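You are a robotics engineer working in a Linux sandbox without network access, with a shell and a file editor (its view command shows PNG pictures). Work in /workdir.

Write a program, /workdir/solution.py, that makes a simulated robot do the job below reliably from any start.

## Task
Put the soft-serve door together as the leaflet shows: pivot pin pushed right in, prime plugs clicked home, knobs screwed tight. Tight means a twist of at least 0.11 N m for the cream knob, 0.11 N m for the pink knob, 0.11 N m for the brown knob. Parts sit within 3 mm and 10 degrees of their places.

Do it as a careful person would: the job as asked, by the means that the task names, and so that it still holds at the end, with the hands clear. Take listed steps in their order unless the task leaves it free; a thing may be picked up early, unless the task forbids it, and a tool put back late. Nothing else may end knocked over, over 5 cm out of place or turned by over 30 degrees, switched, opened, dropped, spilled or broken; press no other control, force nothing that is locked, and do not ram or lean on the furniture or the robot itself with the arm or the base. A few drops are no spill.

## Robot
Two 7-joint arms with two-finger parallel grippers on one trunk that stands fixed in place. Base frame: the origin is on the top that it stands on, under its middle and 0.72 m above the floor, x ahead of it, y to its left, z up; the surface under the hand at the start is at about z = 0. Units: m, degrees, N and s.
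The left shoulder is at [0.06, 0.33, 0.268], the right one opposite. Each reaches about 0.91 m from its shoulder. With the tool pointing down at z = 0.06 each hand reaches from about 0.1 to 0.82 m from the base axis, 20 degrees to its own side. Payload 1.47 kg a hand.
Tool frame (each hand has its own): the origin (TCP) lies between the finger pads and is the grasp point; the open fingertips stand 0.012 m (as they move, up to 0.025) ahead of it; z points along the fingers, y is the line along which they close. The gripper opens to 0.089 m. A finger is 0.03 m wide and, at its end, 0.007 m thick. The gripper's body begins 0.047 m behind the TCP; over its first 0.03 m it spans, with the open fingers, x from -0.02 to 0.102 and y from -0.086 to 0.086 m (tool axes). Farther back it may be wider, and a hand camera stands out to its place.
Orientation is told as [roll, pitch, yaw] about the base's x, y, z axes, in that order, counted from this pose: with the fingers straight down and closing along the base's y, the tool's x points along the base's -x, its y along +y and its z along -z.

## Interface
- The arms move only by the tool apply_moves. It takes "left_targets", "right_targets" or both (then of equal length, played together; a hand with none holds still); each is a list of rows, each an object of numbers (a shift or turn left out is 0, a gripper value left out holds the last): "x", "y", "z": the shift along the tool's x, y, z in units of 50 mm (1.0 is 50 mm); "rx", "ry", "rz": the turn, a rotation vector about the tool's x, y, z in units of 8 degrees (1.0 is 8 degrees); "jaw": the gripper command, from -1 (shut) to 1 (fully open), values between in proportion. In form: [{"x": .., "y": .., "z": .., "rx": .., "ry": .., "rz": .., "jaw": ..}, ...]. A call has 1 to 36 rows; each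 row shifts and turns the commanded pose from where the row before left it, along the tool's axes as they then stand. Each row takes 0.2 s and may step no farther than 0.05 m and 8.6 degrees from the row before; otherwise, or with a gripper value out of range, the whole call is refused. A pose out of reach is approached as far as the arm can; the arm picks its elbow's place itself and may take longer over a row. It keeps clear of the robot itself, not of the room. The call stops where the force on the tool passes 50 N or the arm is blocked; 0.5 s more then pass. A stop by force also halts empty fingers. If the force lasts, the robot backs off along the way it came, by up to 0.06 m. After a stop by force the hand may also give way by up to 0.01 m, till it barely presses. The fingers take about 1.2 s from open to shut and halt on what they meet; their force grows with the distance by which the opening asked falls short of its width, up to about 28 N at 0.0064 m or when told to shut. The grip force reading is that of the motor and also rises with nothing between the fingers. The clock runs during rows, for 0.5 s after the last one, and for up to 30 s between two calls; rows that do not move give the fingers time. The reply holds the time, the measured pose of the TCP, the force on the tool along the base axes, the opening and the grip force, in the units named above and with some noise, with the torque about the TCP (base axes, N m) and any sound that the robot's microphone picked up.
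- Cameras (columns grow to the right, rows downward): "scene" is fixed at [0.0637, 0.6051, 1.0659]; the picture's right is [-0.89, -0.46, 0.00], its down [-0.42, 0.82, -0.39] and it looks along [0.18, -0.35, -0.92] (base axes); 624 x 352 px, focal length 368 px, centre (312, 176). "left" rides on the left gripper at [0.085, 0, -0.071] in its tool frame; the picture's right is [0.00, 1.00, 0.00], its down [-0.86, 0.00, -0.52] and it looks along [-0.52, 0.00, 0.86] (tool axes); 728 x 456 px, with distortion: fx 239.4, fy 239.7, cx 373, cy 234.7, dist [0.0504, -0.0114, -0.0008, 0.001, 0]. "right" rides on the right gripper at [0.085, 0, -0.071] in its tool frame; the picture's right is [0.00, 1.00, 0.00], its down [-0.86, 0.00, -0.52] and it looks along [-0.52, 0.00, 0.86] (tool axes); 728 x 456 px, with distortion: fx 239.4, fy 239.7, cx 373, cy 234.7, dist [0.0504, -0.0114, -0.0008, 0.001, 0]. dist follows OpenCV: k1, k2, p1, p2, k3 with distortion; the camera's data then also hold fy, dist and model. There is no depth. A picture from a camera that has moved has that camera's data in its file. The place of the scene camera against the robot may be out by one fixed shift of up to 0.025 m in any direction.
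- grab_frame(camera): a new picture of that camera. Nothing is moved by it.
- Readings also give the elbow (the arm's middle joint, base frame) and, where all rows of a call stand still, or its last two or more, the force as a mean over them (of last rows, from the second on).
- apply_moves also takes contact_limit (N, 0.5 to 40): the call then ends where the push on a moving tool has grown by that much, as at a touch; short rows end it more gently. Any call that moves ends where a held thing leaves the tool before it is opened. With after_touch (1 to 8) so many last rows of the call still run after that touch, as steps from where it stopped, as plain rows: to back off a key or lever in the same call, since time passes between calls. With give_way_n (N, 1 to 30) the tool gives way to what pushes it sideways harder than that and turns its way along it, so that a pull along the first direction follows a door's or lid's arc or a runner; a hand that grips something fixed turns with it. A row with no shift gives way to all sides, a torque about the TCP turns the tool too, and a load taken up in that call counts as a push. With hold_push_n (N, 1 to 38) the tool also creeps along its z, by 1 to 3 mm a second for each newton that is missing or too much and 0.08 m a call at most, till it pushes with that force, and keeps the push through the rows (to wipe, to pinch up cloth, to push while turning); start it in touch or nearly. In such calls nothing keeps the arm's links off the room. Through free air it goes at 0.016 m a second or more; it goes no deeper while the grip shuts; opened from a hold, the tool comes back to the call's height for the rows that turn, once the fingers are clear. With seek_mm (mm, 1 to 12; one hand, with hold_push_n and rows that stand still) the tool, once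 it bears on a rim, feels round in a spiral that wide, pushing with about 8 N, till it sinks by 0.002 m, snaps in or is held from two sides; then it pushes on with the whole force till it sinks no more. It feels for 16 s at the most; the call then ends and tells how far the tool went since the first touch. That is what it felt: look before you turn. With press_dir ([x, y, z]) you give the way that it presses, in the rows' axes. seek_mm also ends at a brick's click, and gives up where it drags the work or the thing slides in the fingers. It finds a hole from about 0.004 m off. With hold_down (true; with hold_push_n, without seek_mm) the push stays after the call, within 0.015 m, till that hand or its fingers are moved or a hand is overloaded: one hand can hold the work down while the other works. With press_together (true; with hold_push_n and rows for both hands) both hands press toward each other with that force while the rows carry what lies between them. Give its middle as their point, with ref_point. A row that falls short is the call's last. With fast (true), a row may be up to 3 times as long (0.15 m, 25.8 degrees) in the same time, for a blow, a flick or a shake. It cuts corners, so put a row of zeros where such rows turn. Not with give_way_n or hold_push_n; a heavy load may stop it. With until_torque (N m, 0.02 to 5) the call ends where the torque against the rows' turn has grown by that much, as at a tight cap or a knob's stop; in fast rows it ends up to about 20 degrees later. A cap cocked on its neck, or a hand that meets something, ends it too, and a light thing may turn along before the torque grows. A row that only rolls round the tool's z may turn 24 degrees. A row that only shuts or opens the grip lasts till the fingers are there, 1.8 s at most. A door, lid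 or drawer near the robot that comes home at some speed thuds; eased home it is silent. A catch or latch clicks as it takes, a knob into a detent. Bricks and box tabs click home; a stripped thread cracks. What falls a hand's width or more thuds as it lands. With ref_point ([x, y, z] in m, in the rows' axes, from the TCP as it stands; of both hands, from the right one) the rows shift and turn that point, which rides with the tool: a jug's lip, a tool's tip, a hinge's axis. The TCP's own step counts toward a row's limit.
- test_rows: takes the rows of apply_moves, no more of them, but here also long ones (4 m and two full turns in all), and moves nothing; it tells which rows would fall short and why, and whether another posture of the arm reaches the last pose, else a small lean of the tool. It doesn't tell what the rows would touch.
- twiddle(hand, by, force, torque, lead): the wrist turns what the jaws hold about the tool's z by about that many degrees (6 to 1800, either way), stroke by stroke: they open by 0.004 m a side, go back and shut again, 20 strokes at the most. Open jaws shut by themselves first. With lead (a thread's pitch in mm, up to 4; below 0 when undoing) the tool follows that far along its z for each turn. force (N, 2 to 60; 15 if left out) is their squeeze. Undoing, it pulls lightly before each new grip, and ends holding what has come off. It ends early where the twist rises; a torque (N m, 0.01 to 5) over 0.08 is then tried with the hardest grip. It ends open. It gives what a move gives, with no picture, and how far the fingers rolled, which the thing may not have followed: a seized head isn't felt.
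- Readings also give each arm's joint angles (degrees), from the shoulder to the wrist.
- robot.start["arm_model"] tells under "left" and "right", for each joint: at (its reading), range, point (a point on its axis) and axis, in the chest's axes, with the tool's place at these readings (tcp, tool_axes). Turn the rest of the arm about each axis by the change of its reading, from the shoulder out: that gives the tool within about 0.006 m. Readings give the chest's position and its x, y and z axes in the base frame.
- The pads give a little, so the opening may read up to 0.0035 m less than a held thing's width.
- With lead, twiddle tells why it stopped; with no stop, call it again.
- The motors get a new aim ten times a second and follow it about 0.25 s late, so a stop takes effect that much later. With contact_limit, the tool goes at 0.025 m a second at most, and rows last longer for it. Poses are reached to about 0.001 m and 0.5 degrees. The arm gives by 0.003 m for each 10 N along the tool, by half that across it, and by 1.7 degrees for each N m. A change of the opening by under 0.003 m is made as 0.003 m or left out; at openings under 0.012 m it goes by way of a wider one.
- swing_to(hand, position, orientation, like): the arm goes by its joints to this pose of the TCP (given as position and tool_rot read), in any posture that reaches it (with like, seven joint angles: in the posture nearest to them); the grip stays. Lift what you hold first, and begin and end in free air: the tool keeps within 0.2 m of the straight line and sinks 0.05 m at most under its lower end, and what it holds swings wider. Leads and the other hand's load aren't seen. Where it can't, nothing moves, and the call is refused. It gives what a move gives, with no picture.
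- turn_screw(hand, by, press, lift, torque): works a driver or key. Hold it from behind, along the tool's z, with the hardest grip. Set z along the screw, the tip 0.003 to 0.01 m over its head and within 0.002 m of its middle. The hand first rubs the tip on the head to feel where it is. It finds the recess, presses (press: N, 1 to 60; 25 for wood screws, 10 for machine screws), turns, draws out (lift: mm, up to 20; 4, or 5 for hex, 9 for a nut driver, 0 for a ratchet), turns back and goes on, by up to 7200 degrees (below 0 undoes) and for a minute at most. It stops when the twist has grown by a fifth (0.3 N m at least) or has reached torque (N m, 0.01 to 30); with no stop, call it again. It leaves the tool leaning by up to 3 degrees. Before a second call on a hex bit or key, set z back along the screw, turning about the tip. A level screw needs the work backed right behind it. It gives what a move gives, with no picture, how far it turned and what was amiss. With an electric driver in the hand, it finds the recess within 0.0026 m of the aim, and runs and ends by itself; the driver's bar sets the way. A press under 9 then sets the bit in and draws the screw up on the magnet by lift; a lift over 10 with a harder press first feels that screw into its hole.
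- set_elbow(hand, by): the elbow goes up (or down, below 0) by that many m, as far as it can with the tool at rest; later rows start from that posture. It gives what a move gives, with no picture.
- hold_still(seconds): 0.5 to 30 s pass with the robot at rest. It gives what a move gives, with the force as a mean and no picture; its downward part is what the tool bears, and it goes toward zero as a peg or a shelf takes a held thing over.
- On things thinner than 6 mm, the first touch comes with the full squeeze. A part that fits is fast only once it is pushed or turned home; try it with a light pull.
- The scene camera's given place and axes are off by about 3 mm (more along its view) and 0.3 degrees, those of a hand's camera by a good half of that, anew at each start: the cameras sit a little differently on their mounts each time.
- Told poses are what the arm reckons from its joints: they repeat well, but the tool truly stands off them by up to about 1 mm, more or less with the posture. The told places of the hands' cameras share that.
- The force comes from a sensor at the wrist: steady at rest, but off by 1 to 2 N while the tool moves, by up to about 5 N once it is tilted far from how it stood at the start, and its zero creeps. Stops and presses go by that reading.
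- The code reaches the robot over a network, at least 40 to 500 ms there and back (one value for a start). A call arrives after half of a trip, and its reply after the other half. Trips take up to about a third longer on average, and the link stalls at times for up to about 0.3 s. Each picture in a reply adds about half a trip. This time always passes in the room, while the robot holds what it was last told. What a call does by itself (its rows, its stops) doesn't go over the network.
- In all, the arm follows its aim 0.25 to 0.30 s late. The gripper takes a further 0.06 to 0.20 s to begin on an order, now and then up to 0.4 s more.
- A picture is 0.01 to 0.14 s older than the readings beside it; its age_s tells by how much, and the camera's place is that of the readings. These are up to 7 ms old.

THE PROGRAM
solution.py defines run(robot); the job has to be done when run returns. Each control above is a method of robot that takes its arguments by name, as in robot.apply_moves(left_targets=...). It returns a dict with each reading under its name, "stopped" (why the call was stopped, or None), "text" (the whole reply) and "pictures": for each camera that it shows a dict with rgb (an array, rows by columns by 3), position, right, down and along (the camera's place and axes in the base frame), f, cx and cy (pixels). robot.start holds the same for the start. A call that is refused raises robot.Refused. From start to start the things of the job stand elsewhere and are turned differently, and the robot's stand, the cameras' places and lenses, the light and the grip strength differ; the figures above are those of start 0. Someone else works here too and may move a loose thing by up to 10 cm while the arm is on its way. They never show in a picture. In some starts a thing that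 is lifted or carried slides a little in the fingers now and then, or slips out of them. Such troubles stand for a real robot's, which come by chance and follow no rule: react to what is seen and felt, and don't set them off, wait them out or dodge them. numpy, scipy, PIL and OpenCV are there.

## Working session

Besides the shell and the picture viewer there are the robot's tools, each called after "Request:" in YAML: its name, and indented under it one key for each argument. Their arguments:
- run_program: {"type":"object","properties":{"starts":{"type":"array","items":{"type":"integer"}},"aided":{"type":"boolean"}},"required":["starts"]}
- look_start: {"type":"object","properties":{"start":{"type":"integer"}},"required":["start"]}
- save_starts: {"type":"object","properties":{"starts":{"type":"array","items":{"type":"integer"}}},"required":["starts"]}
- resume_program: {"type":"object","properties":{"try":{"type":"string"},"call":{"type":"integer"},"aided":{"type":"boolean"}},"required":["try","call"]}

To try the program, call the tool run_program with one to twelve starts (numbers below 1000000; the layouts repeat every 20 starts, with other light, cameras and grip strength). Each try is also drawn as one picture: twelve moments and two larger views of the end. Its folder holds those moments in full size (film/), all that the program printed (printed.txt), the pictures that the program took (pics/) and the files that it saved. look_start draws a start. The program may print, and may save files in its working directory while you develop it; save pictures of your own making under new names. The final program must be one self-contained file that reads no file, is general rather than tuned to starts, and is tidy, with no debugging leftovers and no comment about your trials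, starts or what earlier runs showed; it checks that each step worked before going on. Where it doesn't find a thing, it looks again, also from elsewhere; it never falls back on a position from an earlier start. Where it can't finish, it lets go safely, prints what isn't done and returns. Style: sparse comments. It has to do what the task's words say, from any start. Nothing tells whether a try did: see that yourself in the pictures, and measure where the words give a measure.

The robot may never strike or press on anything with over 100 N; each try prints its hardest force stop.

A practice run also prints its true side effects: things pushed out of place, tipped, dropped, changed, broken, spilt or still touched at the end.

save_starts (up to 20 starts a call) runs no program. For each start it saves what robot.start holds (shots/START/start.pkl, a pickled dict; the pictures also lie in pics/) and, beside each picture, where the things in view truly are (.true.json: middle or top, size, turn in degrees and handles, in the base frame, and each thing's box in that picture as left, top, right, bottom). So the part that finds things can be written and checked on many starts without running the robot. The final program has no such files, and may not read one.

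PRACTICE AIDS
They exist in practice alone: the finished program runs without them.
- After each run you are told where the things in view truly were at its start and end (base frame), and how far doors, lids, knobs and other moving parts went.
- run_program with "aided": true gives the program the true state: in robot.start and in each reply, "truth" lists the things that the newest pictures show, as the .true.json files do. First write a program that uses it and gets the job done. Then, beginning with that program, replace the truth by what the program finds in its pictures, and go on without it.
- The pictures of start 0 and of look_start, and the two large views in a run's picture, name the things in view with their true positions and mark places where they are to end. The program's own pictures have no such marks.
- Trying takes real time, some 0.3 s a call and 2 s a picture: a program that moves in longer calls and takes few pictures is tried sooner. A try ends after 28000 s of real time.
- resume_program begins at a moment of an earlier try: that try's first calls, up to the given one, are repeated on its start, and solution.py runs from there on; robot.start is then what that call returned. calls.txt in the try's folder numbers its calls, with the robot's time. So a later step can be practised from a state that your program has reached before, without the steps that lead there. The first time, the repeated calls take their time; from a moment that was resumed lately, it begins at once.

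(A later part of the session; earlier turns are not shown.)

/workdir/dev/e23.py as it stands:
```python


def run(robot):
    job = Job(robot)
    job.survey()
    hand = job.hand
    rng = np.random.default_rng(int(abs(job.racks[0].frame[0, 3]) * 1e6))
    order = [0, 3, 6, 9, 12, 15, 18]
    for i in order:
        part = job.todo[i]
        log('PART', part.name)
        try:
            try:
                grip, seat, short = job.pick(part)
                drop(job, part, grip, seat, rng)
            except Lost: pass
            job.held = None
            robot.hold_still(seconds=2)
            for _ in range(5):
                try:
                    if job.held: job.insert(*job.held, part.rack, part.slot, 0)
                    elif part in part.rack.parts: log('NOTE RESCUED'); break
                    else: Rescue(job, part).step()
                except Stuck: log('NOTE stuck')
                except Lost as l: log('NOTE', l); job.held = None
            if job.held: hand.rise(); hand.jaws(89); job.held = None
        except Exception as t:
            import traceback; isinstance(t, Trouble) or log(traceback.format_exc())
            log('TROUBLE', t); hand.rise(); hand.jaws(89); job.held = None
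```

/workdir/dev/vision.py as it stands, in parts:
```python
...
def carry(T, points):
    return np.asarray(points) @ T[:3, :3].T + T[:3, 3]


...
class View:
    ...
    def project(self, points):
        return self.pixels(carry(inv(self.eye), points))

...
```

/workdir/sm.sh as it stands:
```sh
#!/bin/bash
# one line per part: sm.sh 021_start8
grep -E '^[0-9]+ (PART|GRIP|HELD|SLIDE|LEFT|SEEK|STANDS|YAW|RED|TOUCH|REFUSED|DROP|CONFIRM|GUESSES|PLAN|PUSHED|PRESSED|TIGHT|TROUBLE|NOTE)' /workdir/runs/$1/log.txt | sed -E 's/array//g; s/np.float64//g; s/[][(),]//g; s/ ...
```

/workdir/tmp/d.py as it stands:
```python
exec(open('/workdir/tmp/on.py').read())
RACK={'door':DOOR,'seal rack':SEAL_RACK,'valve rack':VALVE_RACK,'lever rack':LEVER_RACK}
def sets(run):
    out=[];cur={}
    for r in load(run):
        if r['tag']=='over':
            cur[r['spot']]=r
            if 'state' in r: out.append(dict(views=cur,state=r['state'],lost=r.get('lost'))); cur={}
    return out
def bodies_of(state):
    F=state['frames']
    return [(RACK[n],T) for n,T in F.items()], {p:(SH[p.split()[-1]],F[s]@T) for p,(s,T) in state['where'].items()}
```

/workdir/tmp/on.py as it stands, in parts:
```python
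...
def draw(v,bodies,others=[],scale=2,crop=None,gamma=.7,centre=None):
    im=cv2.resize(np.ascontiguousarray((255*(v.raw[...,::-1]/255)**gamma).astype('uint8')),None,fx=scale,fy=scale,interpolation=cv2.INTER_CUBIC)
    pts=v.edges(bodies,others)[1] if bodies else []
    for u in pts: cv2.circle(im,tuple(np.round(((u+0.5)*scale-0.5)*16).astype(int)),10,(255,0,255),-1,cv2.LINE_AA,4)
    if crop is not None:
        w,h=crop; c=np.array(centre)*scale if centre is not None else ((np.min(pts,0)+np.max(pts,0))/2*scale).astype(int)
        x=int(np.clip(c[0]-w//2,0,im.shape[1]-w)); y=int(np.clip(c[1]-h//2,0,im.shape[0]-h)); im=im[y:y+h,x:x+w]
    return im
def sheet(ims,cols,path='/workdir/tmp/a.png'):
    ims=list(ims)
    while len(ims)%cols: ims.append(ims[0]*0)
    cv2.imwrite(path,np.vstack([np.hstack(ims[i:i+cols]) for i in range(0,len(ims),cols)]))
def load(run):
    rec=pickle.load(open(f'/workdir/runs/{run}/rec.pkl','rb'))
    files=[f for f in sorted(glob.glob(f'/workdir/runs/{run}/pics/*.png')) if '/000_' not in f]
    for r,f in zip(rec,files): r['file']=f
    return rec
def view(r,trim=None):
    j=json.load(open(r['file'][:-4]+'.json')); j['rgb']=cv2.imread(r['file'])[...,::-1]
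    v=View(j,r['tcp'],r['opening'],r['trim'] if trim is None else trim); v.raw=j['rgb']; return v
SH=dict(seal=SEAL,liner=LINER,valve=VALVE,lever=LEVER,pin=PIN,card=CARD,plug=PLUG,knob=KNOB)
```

Request:
run_program:
  starts: [41,45,48,54]
  aided: true

```text
start 41: the program ran to its end; ended at 1457 s after 936 calls; force stops 0; side effects: none; picture: runs/042_start41/film.png
truly, at the start (base frame, m): spout seal middle [0.327, 0.556, 0.021], turned -109.0 degrees; spout liner middle [0.108, 0.602, 0.052], turned -76.0 degrees; draw valve middle [0.055, 0.589, 0.048], turned -76.0 degrees; draw lever middle [0.201, 0.009, 0.042], turned -77.0 degrees; spout seal middle [0.309, 0.504, 0.021], turned -109.0 degrees; spout liner middle [0.121, 0.549, 0.052], turned -76.0 degrees; draw valve middle [0.067, 0.536, 0.048], turned -76.0 degrees; draw lever middle [0.213, -0.044, 0.042], turned -77.0 degrees; spout seal middle [0.291, 0.452, 0.021], turned -109.0 degrees; spout liner middle [0.134, 0.495, 0.052], turned -76.0 degrees; draw valve middle [0.08, 0.482, 0.048], turned -76.0 degrees; draw lever middle [0.225, -0.098, 0.042], turned -77.0 degrees; pivot pin middle [0.321, -0.023, 0.032], turned 26.0 degrees; vanilla card middle [0.153, -0.099, 0.045], turned -77.0 degrees; chocolate card middle [0.136, -0.021, 0.045], turned -77.0 degrees; cream knob middle [0.266, -0.032, 0.039], turned -77.0 degrees
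truly, at the end (base frame, m): spout liner middle [0.108, 0.602, 0.052], turned -16.0 degrees; draw valve middle [0.368, -0.188, 0.011], turned 91.0 degrees; draw lever middle [0.035, 0.212, 0.007], turned -141.0 degrees; spout seal middle [0.309, 0.504, 0.021], turned -109.0 degrees; draw lever middle [0.213, -0.044, 0.042], turned -77.0 degrees; spout seal middle [0.291, 0.452, 0.021], turned -109.0 degrees; draw lever middle [0.225, -0.098, 0.042], turned -77.0 degrees; pivot pin middle [0.227, 0.198, 0.131], turned -161.0 degrees; vanilla card middle [0.153, -0.099, 0.045], turned -77.0 degrees; chocolate card middle [0.136, -0.021, 0.045], turned -77.0 degrees; cream knob middle [0.266, -0.032, 0.039], turned -77.0 degrees; pink knob middle [0.278, -0.086, 0.039], turned -143.0 degrees; brown knob middle [0.254, 0.021, 0.039], turned -77.0 degrees; prime plug middle [0.384, -0.189, 0.034], turned 92.0 degrees; lever rack middle [0.232, -0.04, 0.018], turned -77.0 degrees; door leaflet middle [0.522, 0.255, 0.133], turned -81.0 degrees

start 45: the program ran to its end; ended at 1557 s after 807 calls; force stops 0; side effects: none; picture: runs/042_start45/film.png
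truly, at the start (base frame, m): spout seal middle [0.384, 0.039, 0.021], turned -109.0 degrees; spout liner middle [0.215, 0.117, 0.052], turned -88.0 degrees; draw valve middle [0.16, 0.115, 0.048], turned -88.0 degrees; draw lever middle [0.192, -0.467, 0.042], turned -98.0 degrees; spout seal middle [0.366, -0.013, 0.021], turned -109.0 degrees; spout liner middle [0.217, 0.062, 0.052], turned -88.0 degrees; draw valve middle [0.162, 0.06, 0.048], turned -88.0 degrees; draw lever middle [0.184, -0.522, 0.042], turned -98.0 degrees; spout seal middle [0.348, -0.064, 0.021], turned -109.0 degrees; spout liner middle [0.219, 0.007, 0.052], turned -88.0 degrees; draw valve middle [0.164, 0.005, 0.048], turned -88.0 degrees; draw lever middle [0.176, -0.576, 0.042], turned -98.0 degrees; pivot pin middle [0.292, -0.541, 0.032], turned 5.0 degrees; vanilla card middle [0.108, -0.551, 0.045], turned -98.0 degrees; chocolate card middle [0.12, -0.472, 0.045], turned -98.0 degrees; cream knob middle [0.238, -0.53, 0.039], turned -98.0 degrees
truly, at the end (base frame, m): spout seal middle [0.241, -0.166, 0.127], turned -66.0 degrees; spout liner middle [0.272, 0.064, 0.014], turned -24.0 degrees; draw valve middle [0.119, 0.013, 0.052], turned 134.0 degrees; spout seal middle [0.378, -0.019, 0.019], turned -123.0 degrees; spout liner middle [0.218, 0.062, 0.052], turned -88.0 degrees; draw valve middle [0.162, 0.06, 0.048], turned -87.0 degrees; draw lever middle [0.184, -0.522, 0.042], turned -98.0 degrees; spout seal middle [0.359, -0.077, 0.021], turned -95.0 degrees; spout liner middle [0.219, 0.007, 0.052], turned -88.0 degrees; draw valve middle [0.164, 0.006, 0.048], turned -89.0 degrees; draw lever middle [0.176, -0.576, 0.042], turned -98.0 degrees; pivot pin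 middle [0.245, -0.314, 0.128], turned -1.0 degrees; vanilla card middle [0.108, -0.551, 0.045], turned -98.0 degrees; chocolate card middle [0.12, -0.472, 0.045], turned -98.0 degrees; cream knob middle [0.238, -0.53, 0.039], turned -98.0 degrees; pink knob middle [0.229, -0.584, 0.039], turned 33.0 degrees

start 48: the program ran to its end; ended at 859 s after 527 calls; force stops 0; side effects: none; picture: runs/042_start48/film.png
truly, at the start (base frame, m): spout seal middle [0.384, 0.522, 0.021], turned -95.0 degrees; spout liner middle [0.125, 0.579, 0.052], turned -89.0 degrees; draw valve middle [0.07, 0.578, 0.048], turned -89.0 degrees; draw lever middle [0.23, -0.028, 0.042], turned -88.0 degrees; spout seal middle [0.379, 0.467, 0.021], turned -95.0 degrees; spout liner middle [0.126, 0.524, 0.052], turned -89.0 degrees; draw valve middle [0.071, 0.523, 0.048], turned -89.0 degrees; draw lever middle [0.233, -0.083, 0.042], turned -88.0 degrees; spout seal middle [0.375, 0.412, 0.021], turned -95.0 degrees; spout liner middle [0.127, 0.469, 0.052], turned -89.0 degrees; draw valve middle [0.072, 0.468, 0.048], turned -89.0 degrees; draw lever middle [0.235, -0.138, 0.042], turned -88.0 degrees; pivot pin middle [0.342, -0.082, 0.032], turned 16.0 degrees; vanilla card middle [0.164, -0.126, 0.045], turned -88.0 degrees; chocolate card middle [0.161, -0.046, 0.045], turned -88.0 degrees; cream knob middle [0.287, -0.081, 0.039], turned -88.0 degrees
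truly, at the end (base frame, m): spout seal middle [0.194, 0.375, 0.002], turned -21.0 degrees; spout liner middle [0.124, 0.579, 0.052], turned -89.0 degrees; draw valve middle [0.07, 0.577, 0.048], turned -78.0 degrees; draw lever middle [0.18, -0.018, 0.053], turned -114.0 degrees; spout seal middle [0.379, 0.467, 0.021], turned -95.0 degrees; spout liner middle [0.126, 0.524, 0.052], turned -89.0 degrees; draw valve middle [0.071, 0.523, 0.048], turned -89.0 degrees; draw lever middle [0.233, -0.083, 0.042], turned -88.0 degrees; spout seal middle [0.375, 0.412, 0.021], turned -95.0 degrees; spout liner middle [0.127, 0.469, 0.052], turned -89.0 degrees; draw valve middle [0.072, 0.468, 0.048], turned -89.0 degrees; draw lever middle [0.235, -0.138, 0.042], turned -88.0 degrees; vanilla card middle [0.164, -0.126, 0.045], turned -88.0 degrees; chocolate card middle [0.161, -0.046, 0.045], turned -88.0 degrees; cream knob middle [0.287, -0.081, 0.039], turned -88.0 degrees; pink knob middle [0.29, -0.136, 0.039], turned -118.0 degrees

start 54: the program ran to its end; ended at 1498 s after 768 calls; force stops 10, the hardest at 58 N; side effects: none; picture: runs/042_start54/film.png
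truly, at the start (base frame, m): spout seal middle [0.327, 0.18, 0.021], turned -89.0 degrees; spout liner middle [0.189, 0.196, 0.052], turned -71.0 degrees; draw valve middle [0.136, 0.178, 0.048], turned -71.0 degrees; draw lever middle [0.209, -0.424, 0.042], turned -71.0 degrees; spout seal middle [0.327, 0.125, 0.021], turned -89.0 degrees; spout liner middle [0.206, 0.144, 0.052], turned -71.0 degrees; draw valve middle [0.154, 0.126, 0.048], turned -71.0 degrees; draw lever middle [0.227, -0.476, 0.042], turned -71.0 degrees; spout seal middle [0.328, 0.07, 0.021], turned -89.0 degrees; spout liner middle [0.224, 0.091, 0.052], turned -71.0 degrees; draw valve middle [0.172, 0.074, 0.048], turned -71.0 degrees; draw lever middle [0.245, -0.528, 0.042], turned -71.0 degrees; pivot pin middle [0.332, -0.444, 0.032], turned 33.0 degrees; vanilla card middle [0.173, -0.537, 0.045], turned -71.0 degrees; chocolate card middle [0.148, -0.461, 0.045], turned -71.0 degrees; cream knob middle [0.279, -0.459, 0.039], turned -71.0 degrees
truly, at the end (base frame, m): spout seal middle [0.304, 0.253, 0.002], turned -125.0 degrees; spout liner middle [0.181, 0.175, 0.08], turned -66.0 degrees; draw valve middle [0.154, -0.03, 0.012], turned 22.0 degrees; draw lever middle [0.267, -0.412, 0.022], turned 161.0 degrees; spout seal middle [0.327, 0.125, 0.021], turned -89.0 degrees; spout liner middle [0.206, 0.142, 0.052], turned -72.0 degrees; draw valve middle [0.154, 0.126, 0.048], turned -71.0 degrees; draw lever middle [0.227, -0.476, 0.042], turned -70.0 degrees; spout seal middle [0.328, 0.07, 0.021], turned -89.0 degrees; spout liner middle [0.224, 0.091, 0.052], turned -71.0 degrees; draw valve middle [0.172, 0.074, 0.048], turned -71.0 degrees; draw lever middle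 [0.245, -0.528, 0.042], turned -70.0 degrees; pivot pin middle [0.326, -0.452, 0.049], turned -167.0 degrees; vanilla card middle [0.174, -0.537, 0.045], turned -71.0 degrees; chocolate card middle [0.148, -0.461, 0.045], turned -71.0 degrees; cream knob middle [0.279, -0.458, 0.039], turned -71.0 degrees
```

```bash
cd /workdir; for s in 41 45 48 54; do W=900 ./sm.sh 042_start$s; done; grep -h Error runs/042*/log.txt
```

```text
l seal:|DROP left seal 0.6 276.1 354.5 329.9|CONFIRM 0.72 319.4 560.1 12.1 111 309 504 21 -109 0|TROUBLE it lies where the fingers can not take it|
l liner:|DROP left liner 0.87 233.5 302 329.6|CONFIRM 0.2 95.4 605.3 77.1 169 121 549 52 -76 0|GUESSES 1.75 253 302 139 1.74 254 302 138 0.17 223 275 115 0.09 236 274 120 -0.34 98 617 67 -0.38 104 595 93|CONFIRM 0.67 253.1 303.4 139.1 86 253 301 139 -162 86|PLAN rack 60 grip -0.7 0 12 0 -45 0 pick 252.7 259.4 158.7 0 41.1 -90.5 put 89.4 602.5 97.1 0 -45 -1.2|H 0.5 0 -1 126 3|L -0.5|CONFIRM 0.84 107.4 602.4 51.6 0 108 602 52 -16 0|NOTE RESCUED|
l valve:|DROP left valve 0.16 54.6 589.3 329.9|CONFIRM 0.23 53 589.4 40.7 158 67 536 48 -76 0|GUESSES 0.92 64 713 21 0.91 62 723 18 0.71 78 694 31 -0.18 31 618 50 -0.2 90 534 91|CONFIRM 0.9 54.5 710.3 11.4 86 55 710 12 -2 86|PLAN lie 30 grip -9 0 0 0 -90 0 pick 52.7 682.5 29.2 0 -4 -93.7 put 398.7 -187.7 43.4 0 0 0.4|CONFIRM 0.27 52.7 590.3 43 157 67 536 48 -76 0|GUESSES 1.54 372 -186 13 1.53 372 -186 12 0.42 402 -178 25 0.2 402 -170 33 -0.16 26 629 41 -0.28 106 309 82|CONFIRM 0.83 369.9 -186.4 10.8 86 371 -187 11 91 86|PLAN lie 58 grip -9 0 0 0 -90 0 pick 397.8 -186.1 28.6 0 -3.8 0.7 put 398.7 -187.7 43.4 0 0 0.4|CONFIRM 0.24 52.7 589.3 40.4 157 67 536 48 -76 0|GUESSES 1.56 370 -187 13 1.55 371 -187 14 0.68 379 -171 33 -0.17 21 633 38 -0.32 210 305 147 -0.36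 215 251 132|CONFIRM 0.87 368.6 -187.8 10.4 86 370 -188 11 91 86|PLAN lie 58 grip -9 0 0 0 -90 0 pick 396.5 -187.7 28.1 0 -3.7 0.1 
l lever:|DROP left lever 0.86 234.2 176 330.3|CONFIRM 0.34 192.3 -11.4 23.7 16 213 -44 42 -77 0|GUESSES 1.31 364 -185 16 1.31 358 -199 -7 0.95 391 -169 36 0.23 45 199 5 -0.28 232 253 150 -0.28 46 590 69|CONFIRM 0.44 373.8 -185.4 -8.8 56 225 -98 42 -77 0|CONFIRM 0.27 356.9 -199.5 -15.2 158 225 -98 42 -77 0|CONFIRM 0.4 395.9 -190.7 5.1 66 225 -98 42 -77 0|TROUBLE it was not found again|
p pin:|DROP pivot pin 0.78 204 221.6 330.2|CONFIRM 0.49 338 -17.3 14.6 90 278 -86 39 -77 0|GUESSES 3.42 227 198 131 3.39 227 199 131 3.39 227 199 132 0.7 382 -223 -48 0.54 111 268 23 0.28 385 -141 57|CONFIRM 0.83 227.9 199.6 132 88 227 198 131 -161 88|TROUBLE it lies where the fingers can not take it|
l plug:|DROP left plug 0.91 256.7 360.7 309.7|CONFIRM 0.37 14.3 552 41.1 162|GUESSES 1.74 340 377 9 1.39 349 -185 15 0.94 222 191 132 0.61 235 134 132 0.26 57 207 10 -0.24 22 618 48|CONFIRM 0.78 340.3 377.1 8.5 89|PLAN lie 8 grip -2.3 0 -8.9 0 -105 0 pick 330.6 368.3 30.5 0 -15.8 -137.7 put 401.1 -187.6 45.9 0 -15 0.4|CONFIRM 0.22 12.7 551.8 44 154|GUESSES 1.4 347 -184 17 0.84 224 191 135 0.63 234 134 133 0.58 389 -176 44 0.23 55 208 7 -0.26 26 615 51|CONFIRM 0.49 344.4 -189.1 11.1 115 384 -189 34 92 86|CONFIRM 0.55 220.4 189.7 125.4 106 384 -189 34 92 86|TROUBLE it lies where the fingers can not take it|
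p knob:|DROP pink knob 0.71 252.7 134.5 329.7|CONFIRM 0.17 277.6 -81.3 40.1 14 266 -32 39 -77 0|GUESSES 2.13 269 43 40 2.08 387 -186 16 2.07 352 -190 8 0.96 222 214 134 0.75 232 136 135 0.23 57 204 7|CONFIRM 0.8 269.5 43.9 38.9 0 269 44 39 -83 0|PLAN rack 58 grip 0 0 9 0 0 0 pick 269.5 43.7 65.7 0.2 -0.4 56.8 put 278.9 -85.7 65.3 0 0 -2.2|H 0.7 -0.7 -0.1 -149 1|L -0.2|CONFIRM 0.81 278.7 -85.7 38.8 0 278 -86 39 -143 0|NOTE RESCUED|


l seal:|DROP left seal 0.34 229.7 -202.1 329.4|CONFIRM 0.88 379.9 40.8 4.8 75 366 -13 21 -109 0|TROUBLE it lies where the fingers can not take it|
l liner:|DROP left liner 0.73 249.4 -100.7 330.1|CONFIRM 0.18 205.7 115.9 73.6 171 217 62 52 -88 0|GUESSES 1.48 368 -10 -17 1.45 275 65 15 1.45 274 65 14 1.23 277 60 20 0.78 235 -168 87 -0.14 250 83 55|CONFIRM 0.58 363.2 -11.1 -16.9 16 273 64 14 -25 86|PLAN rack 60 grip -2.3 0 8.7 0 -15 0 pick 374.4 -12.6 36.9 0 1 -7.3 put 211.8 117.1 105.1 0 -15 1.5|NOTE the grip missed it|CONFIRM 0.16 215.8 117.1 49 0 217 62 52 -88 0|GUESSES 1.67 367 -10 -18 1.54 275 63 14 1.51 276 66 15 0.86 229 -163 91 0.16 394 -3 73 -0.13 567 -200 144|CONFIRM 0.6 362.7 -10.7 -18.3 17 273 64 14 -25 86|PLAN rack 60 grip 2.3 0 8.7 0 15 0 pick 374.6 -12.6 35.4 0 -1.8 171 put 219.6 117.2 105.3 0 15 1.6|NOTE the grip missed it|CONFIRM 0.17 215.8 117.6 49.6 0 217 62 52 -88 0|GUESSES 1.59 366 -12 -16 1.58 274 64 16 1.43 274 65 15 1.21 277 61 20 0.91 226 -168 92 -0.06 230 112 23|CONFIRM 0.58 364 -11.8 -17.5 15 273 64 14 -25 
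l valve:|DROP left valve 0.82 223.9 -29.4 329.5|CONFIRM 0.31 160.9 115.8 42.4 159 162 60 48 -87 0|GUESSES 1.06 274 57 23 1.01 120 16 53 0.76 356 -66 12 0.69 281 37 39 0.37 378 -22 23 0.37 369 -47 19|CONFIRM 0.31 272.5 57.5 12.7 85 162 60 48 -87 0|CONFIRM 0.76 119.6 13.8 51.5 86 119 13 52 134 86|PLAN rack 60 grip -0.7 0 12 0 -45 0 pick 93.4 -6.5 70.9 0 40.7 -142.3 put 144.1 114.9 80.2 0 -45 1.5|TOUCH|PLAN rack 60 grip 0.7 0 12 0 45 0 pick 93.4 -6.5 70.9 0 -40.7 37.7 put 175.3 124.2 80.2 0 45 31.5|TOUCH|PLAN rack 60 grip 1.1 0 10.3 0 -45 0 pick 92.1 -7.5 72.8 0 40.7 -142.3 put 142.3 114.9 81.9 0 -45 1.5|TOUCH|PLAN rack 60 grip -1.1 0 10.3 0 45 0 pick 92.1 -7.5 72.8 0 -40.7 37.7 put 178.8 120.6 81.9 0 45 16.5|TOUCH|PLAN stand 60 grip -0.7 0 12 0 -45 0 pick 93.4 -6.5 70.9 0 40.7 -142.3 put 479.9 129.8 75.6 0 -45 -3.5|TOUCH|PLAN stand 60 grip 0.7 0 12 0 45 0 pick 93.4 -6.5 70.9 0 -40.7 37.7 p
l lever:GRIP 0 11 0 14.5 0 0 |DROP left lever 0.32 221.5 -215.2 330.1|CONFIRM 0.18 192.8 -466 31.1 7 184 -522 42 -98 0|GUESSES 1.46 127 0 66 1.36 284 68 22 1.1 288 28 59 0.47 406 6 10 0.37 336 -69 11 0.31 132 -68 11|CONFIRM 0.35 131.5 21 38.3 61 141 -81 7 47 94|CONFIRM 0.19 270.3 81.6 17.8 74 141 -81 7 47 94|CONFIRM 0.27 260.5 44.5 41.8 49 141 -81 7 47 94|CONFIRM 0.53 378 11.2 12.7 77 141 -81 7 47 94|TROUBLE it lies where the fingers can not take it|
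p pin:|DROP pivot pin 0.5 209.8 -284.1 329.9|CONFIRM 0.31 308.5 -537.4 10.9 93 245 -314 128 -1 90|GUESSES 2.48 246 -312 129 1.93 399 -20 1 1.87 401 -7 3 0.83 279 44 -1 0.2 95 -138 -42 0.2 114 20 51|CONFIRM 0.75 245.1 -312.2 128.3 90 245 -314 128 -1 90|TROUBLE it lies where the fingers can not take it|
l plug:|DROP left plug 0.08 111.6 85.7 329.2|CONFIRM 0.77 112.7 87 39.2 2|NOTE RESCUED|
p knob:|DROP pink knob 0.52 262 -330.9 330 |CONFIRM 0.15 219 -593.6 49.9 42 238 -530 39 -98 0|GUESSES 3.16 344 -447 13 2.79 109 1 59 2.55 274 60 20 2.03 351 -72 11 1.1 243 -282 141 -0.04 159 -57 44|CONFIRM 0.77 345.2 -447.9 13 79 238 -530 39 -98 0|PLAN rack 60 grip 2.4 0 11.8 0 -30 0 pick 349.5 -430.9 31.5 0 49.2 76 put 215.3 -589.2 58.8 0 -30 21.3|L 1.5|CONFIRM 0.75 228.4 -584.7 37 3 238 -530 39 -98 0|NOTE RESCUED|


l seal:|DROP left seal 0.49 226 299 330.|CONFIRM 0.68 387.4 522.3 4.8 78 379 467 21 -95 0|TROUBLE it lies where the fingers can not take it|
l liner:|DROP left liner 0.2 124.5 578.1 330.3|CONFIRM 0.74 124.9 578.9 52 1 124 579 52 -89 0|NOTE RESCUED|
l valve:|DROP left valve 0.05 69.2 577.9 330.2|CONFIRM 0.77 70.3 577.1 48.4 1 70 577 48 -78 0|NOTE RESCUED|
l lever:|DROP left lever 0.02 214.9 -28.6 330.3|CONFIRM 0.32 184.4 -23.9 50.7 26 179 -18 53 -114 63|GUESSES 0.54 202 -21 50 0.29 163 -37 20 -0.25 180 363 -4 -0.3 223 378 42|CONFIRM 0.34 188.6 -16.3 55.9 29 179 -18 53 -114 63|CONFIRM 0.31 171.1 -35.1 30.6 107 179 -18 53 -114 63|CONFIRM 0.44 234.5 360.8 32.6 12 179 -18 53 -114 63|TROUBLE it was not found again|
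p pin:|DROP pivot pin 0.72 197.5 228.8 329.3|CONFIRM 0.45 360.4 -79.4 16 90 224 226 131 -177 87|GUESSES 3.93 223 226 130 3.88 224 226 131 1.76 216 288 120 1.07 185 275 48 0.12 162 -18 -18 -0.13 137 -58 -1|CONFIRM 0.75 224.2 225.7 131.1 87 224 226 131 -177 87|TROUBLE it lies where the fingers can not take it|
l plug:|DROP left plug 0.19 20 549.3 330.2|CONFIRM 0.31 19.4 550.9 33.7 35|GUESSES 0.84 224 158 130 0.66 225 233 135 0.25 185 -23 35 0.25 194 378 5 -0.05 25 576 46 -0.32 345 -188 4|CONFIRM 0.47 224.5 158.5 133.5 83|CONFIRM 0.42 224.1 233.8 130.1 96|CONFIRM 0.48 184.4 -20.3 36.9 108|CONFIRM 0.53 188 373.7 -4.1 33|TROUBLE it lies where the fingers can not take it|
p knob:|DROP pink knob 0.77 224 215.6 329.7|CONFIRM 0.15 283.4 -129.9 38.5 29 287 -81 39 -88 0|GUESSES 1.67 222 21 20 1.31 223 163 135 0.86 218 232 128 0.42 168 -18 51 0.34 180 374 -11 0 32 574 42|CONFIRM 0.8 223.6 21.1 21.6 56 287 -81 39 -88 0|PLAN rack 57 grip -6.4 0 6.4 0 -45 0 pick 222.9 8.9 43.2 0 11.2 -93.6 put 281.2 -129.3 60.6 0 -45 -43 |L 2.4|CONFIRM 0.81 289.9 -136.2 40 1 287 -81 39 -88 0|NOTE RESCUED|

REFUSED 450 180.1 360 0 0 180 |
l seal:|DROP left seal 0.09 325.3 178.9 330 |CONFIRM 0.72 328 179.4 6.8 71 327 125 21 -89 0|TROUBLE it lies where the fingers can not take it|
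l liner:GRIP -30 11 0 12.7 30 0 |DROP left liner 0.81 223.9 82.2 329.4|REFUSED 188.8 196.5 330 0 0 -33.8|REFUSED 450 180.1 360 0 0 180 |GUESSES 1.16 299 276 -31 0.85 172 176 87 0.79 181 175 79|REFUSED 298.8 276.4 330 0 0 178.5|REFUSED 298.8 276.4 330 0 0 -111.5|REFUSED 298.8 276.4 330 0 0 -41.5|REFUSED 172.1 176.4 330 0 0 -32.5|TROUBLE it was not found again|
l valve:GRIP -50 11 0 35.8 0 8 |GRIP -30 16 0 32.2 0 5 |REFUSED 143.4 177.6 330 0 -16 168.6|GRIP -50 16 0 33.6 0 7 |GRIP -30 11 0 33.4 0 6 |REFUSED 141.3 178 330 0 -11 168.6|GRIP 70 -16 0 30.1 0 7 |REFUSED 136.5 172.1 330 0 16 -91.4|GRIP -50 6 0 38 0 9.|GRIP -30 21 0 30.8 0 3 |GRIP -30 6 0 34.4 0 8 |REFUSED 139.2 178.4 330 0 -6 168.6|GRIP -50 21 0 26 0 6.|DROP left valve 0.79 239.1 -90.9 329.7|REFUSED 136.9 179 330 0 0 -168.6|REFUSED 136.9 179 330 0 0 -98.6|REFUSED 136.9 179 330 0 0 -28.6|REFUSED 450 180.1 360 0 0 180 |GUESSES 1.53 223 -34 167 1.1 303 253 4 0.88 186 153 113 0.83 172 170 101 0.33 133 214 66 0.15 121 262 31|CONFIRM 0.78 224.1 -35 167.1 0 224 -35 166 -86 0|PLAN rack 53 grip 0 0 9 0 0 0 pick 224 -34.7 211.9 0 0.4 110.8 put 136.9 179 92.2 0 0 3.6|REFUSED 141.7 208.7 330 0.1 0 3.6|TROUBLE the valve rack is out of reach|
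l lever:GRIP -30 11 0 12.1 0 0 |DROP left lever 0.94 227.8 -94.7 310.6|CONFIRM 0.25 209.5 -423.4 29.4 2 227 -476 42 -71 0|REFUSED 450 180.1 360 0 0 180 |GUESSES 1.16 342 -291 8 0.63 145 -22 -4 0.5 165 -12 39 0.41 133 219 49 0.21 204 163 106 0.2 310 251 9|CONFIRM 0.63 348.3 -306.2 6.7 93 349 -307 7 29 94|PLAN lie 7 grip 4.5 0 10.5 0 90 0 pick 342.4 -291.7 27.3 0 -2.8 -150.5 put 425.6 290.1 41 0 0 0 |REFUSED 425.9 289.5 330 0.1 0 0 |H -0.3 -0.6 -0.3 0 0|SLIDE 0 0 0 0 0 -24 0.33 0.42|SLIDE -1.7 4 0.7 6.4 2.7 0 0.45 0.49|L 88.5|SEEK 88.8|HELD stuck -0.1 1.4 5.9 23 0|H -0.1 0.8 5.4 24 10|L 56.2|SEEK 41.7|SEEK 41.8|HELD stuck 0.2 0.6 5.6 23 11|H 0.1 0.9 5.6 23 11|L 55.4|SEEK 41.2|SEEK 40.7|HELD stuck -0.1 1.1 5.7 24 13|H -1.1 0.8 5.9 24 11|L 53.9|SEEK 41.4|SEEK 41.2|HELD stuck -0.2 0.7 5.8 24 11|NOTE stuck|H -0.4 0.7 5.6 24 10|L 55.6|SEEK 39.1|SEEK 37.5|SEEK 32.9|SEEK 32.0|HELD stuck 0.1 1.4 5
p pin:GRIP 0 0 0 18.8 -24 69 |TOUCH|GRIP -8 0 0 25.8 -16 69 |DROP pivot pin 0.64 306.3 -274.9 329.6|CONFIRM 0.43 347.7 -434.4 15.5 90 376 -303 6 -152 88|REFUSED 450 180.1 360 0 0 180 |GUESSES 2.35 376 -301 5 2.32 376 -301 5 0.52 140 200 71 0.17 329 300 47 0.08 167 -121 22 0 280 -499 -31|CONFIRM 0.75 375.4 -301.8 5.9 88 376 -303 6 -152 88|PLAN rack 12 grip -4.5 0 -10.5 0 -90 0 pick 389 -323.8 27 0 -2 -58.2 put 340.5 -467.5 52.8 0 0 -71.1|H -2.1 -0.2 0.2 90 90|L 6.3|HELD stuck -1.2 -0.5 -0.7 90 90|H -1.4 -0.6 -0.1 89 90|L 6.5|SEEK 6.3|HELD stuck -1.1 0.3 0.1 89 90|H -1.5 -0.2 0.3 90 90|L 6.4|SEEK 6.4|HELD stuck -1.7 0.1 -0.6 90 90|H -0.6 -0.4 0.2 89 90|L 6.5|SEEK 6.4|HELD stuck -1.9 -0.1 -0.8 89 90|NOTE stuck|REFUSED 353.5 -486.1 330 135.3 -0.1 -71 |TROUBLE the lever rack is out of reach|
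l plug:GRIP -60 6 0 6.5 60 12 |DROP left plug 0.05 100 134.7 329.5|REFUSED 98 137.3 330 0 0 -164.7|REFUSED 98 137.3 330 0 0 -94.7|REFUSED 450 180.1 360 0 0 180 |GUESSES 1.34 190 147 119 1.15 301 255 0 1.11 303 -484 35 0.5 152 -8 16 0 443 -278 25 -0.03 495 -327 101|CONFIRM 0.41 196.6 152.6 131.1 150|CONFIRM 0.39 304.8 253.4 -4.2 20|CONFIRM 0.3 303.6 -479.3 31.2 103|CONFIRM 0.51 151 -7.5 15.1 130|TROUBLE it was not found again|
p knob:|CONFIRM 0.64 299 -483.9 29.1 68 279 -458 39 -71 0|TROUBLE it lies where the fingers can not take it|
```

```bash
cd /workdir
grep -B2 -m1 TOUCH runs/042_start45/log.txt | cut -c1-260; cat > tmp/t17.py <<'EOF'
exec(open('/workdir/tmp/d.py').read())
import sys
ims=[]
for run,want in (('042_start41',('liner','valve','plug','pin')),('042_start45',('valve','knob')),('042_start54',('lever','pin'))):
    R=load(run); done=set()
    for i,r in enumerate(R):
        sort=r.get('part','x').split()[-1]
        if r.get('share',0)>0.6 and sort in want and sort not in done:
            done.add(sort); T=r['found']; L=dict(liner=90,valve=82,lever=71,pin=174,plug=40,knob=48)[sort]
            for j in (i-1,):
                v=view(R[j]); c=v.project(carry(T,(0,0,L/2e3))[None])[0]
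                ims.append(draw(v,[(SH[sort],T)],scale=2 if sort=='pin' else 3.6,crop=(480,400),centre=c))
sheet(ims,4)
EOF
python3 tmp/t17.py
```

```text
952     jaws<step [  93.4   -7.   140.5    0.2   40.8 -142.1] w 34.7 0.0 F [0.9, 0.2, -1.0] q [ 94 -31   7 168 -60  38 110] 
955     move<step [  93.    -6.9   74.     0.2   40.8 -142.2] w 34.7 0.1 F [1.0, 0.0, -1.0] q [ 86 -14  12 166 -82  32 135] 
955 TOUCH
```

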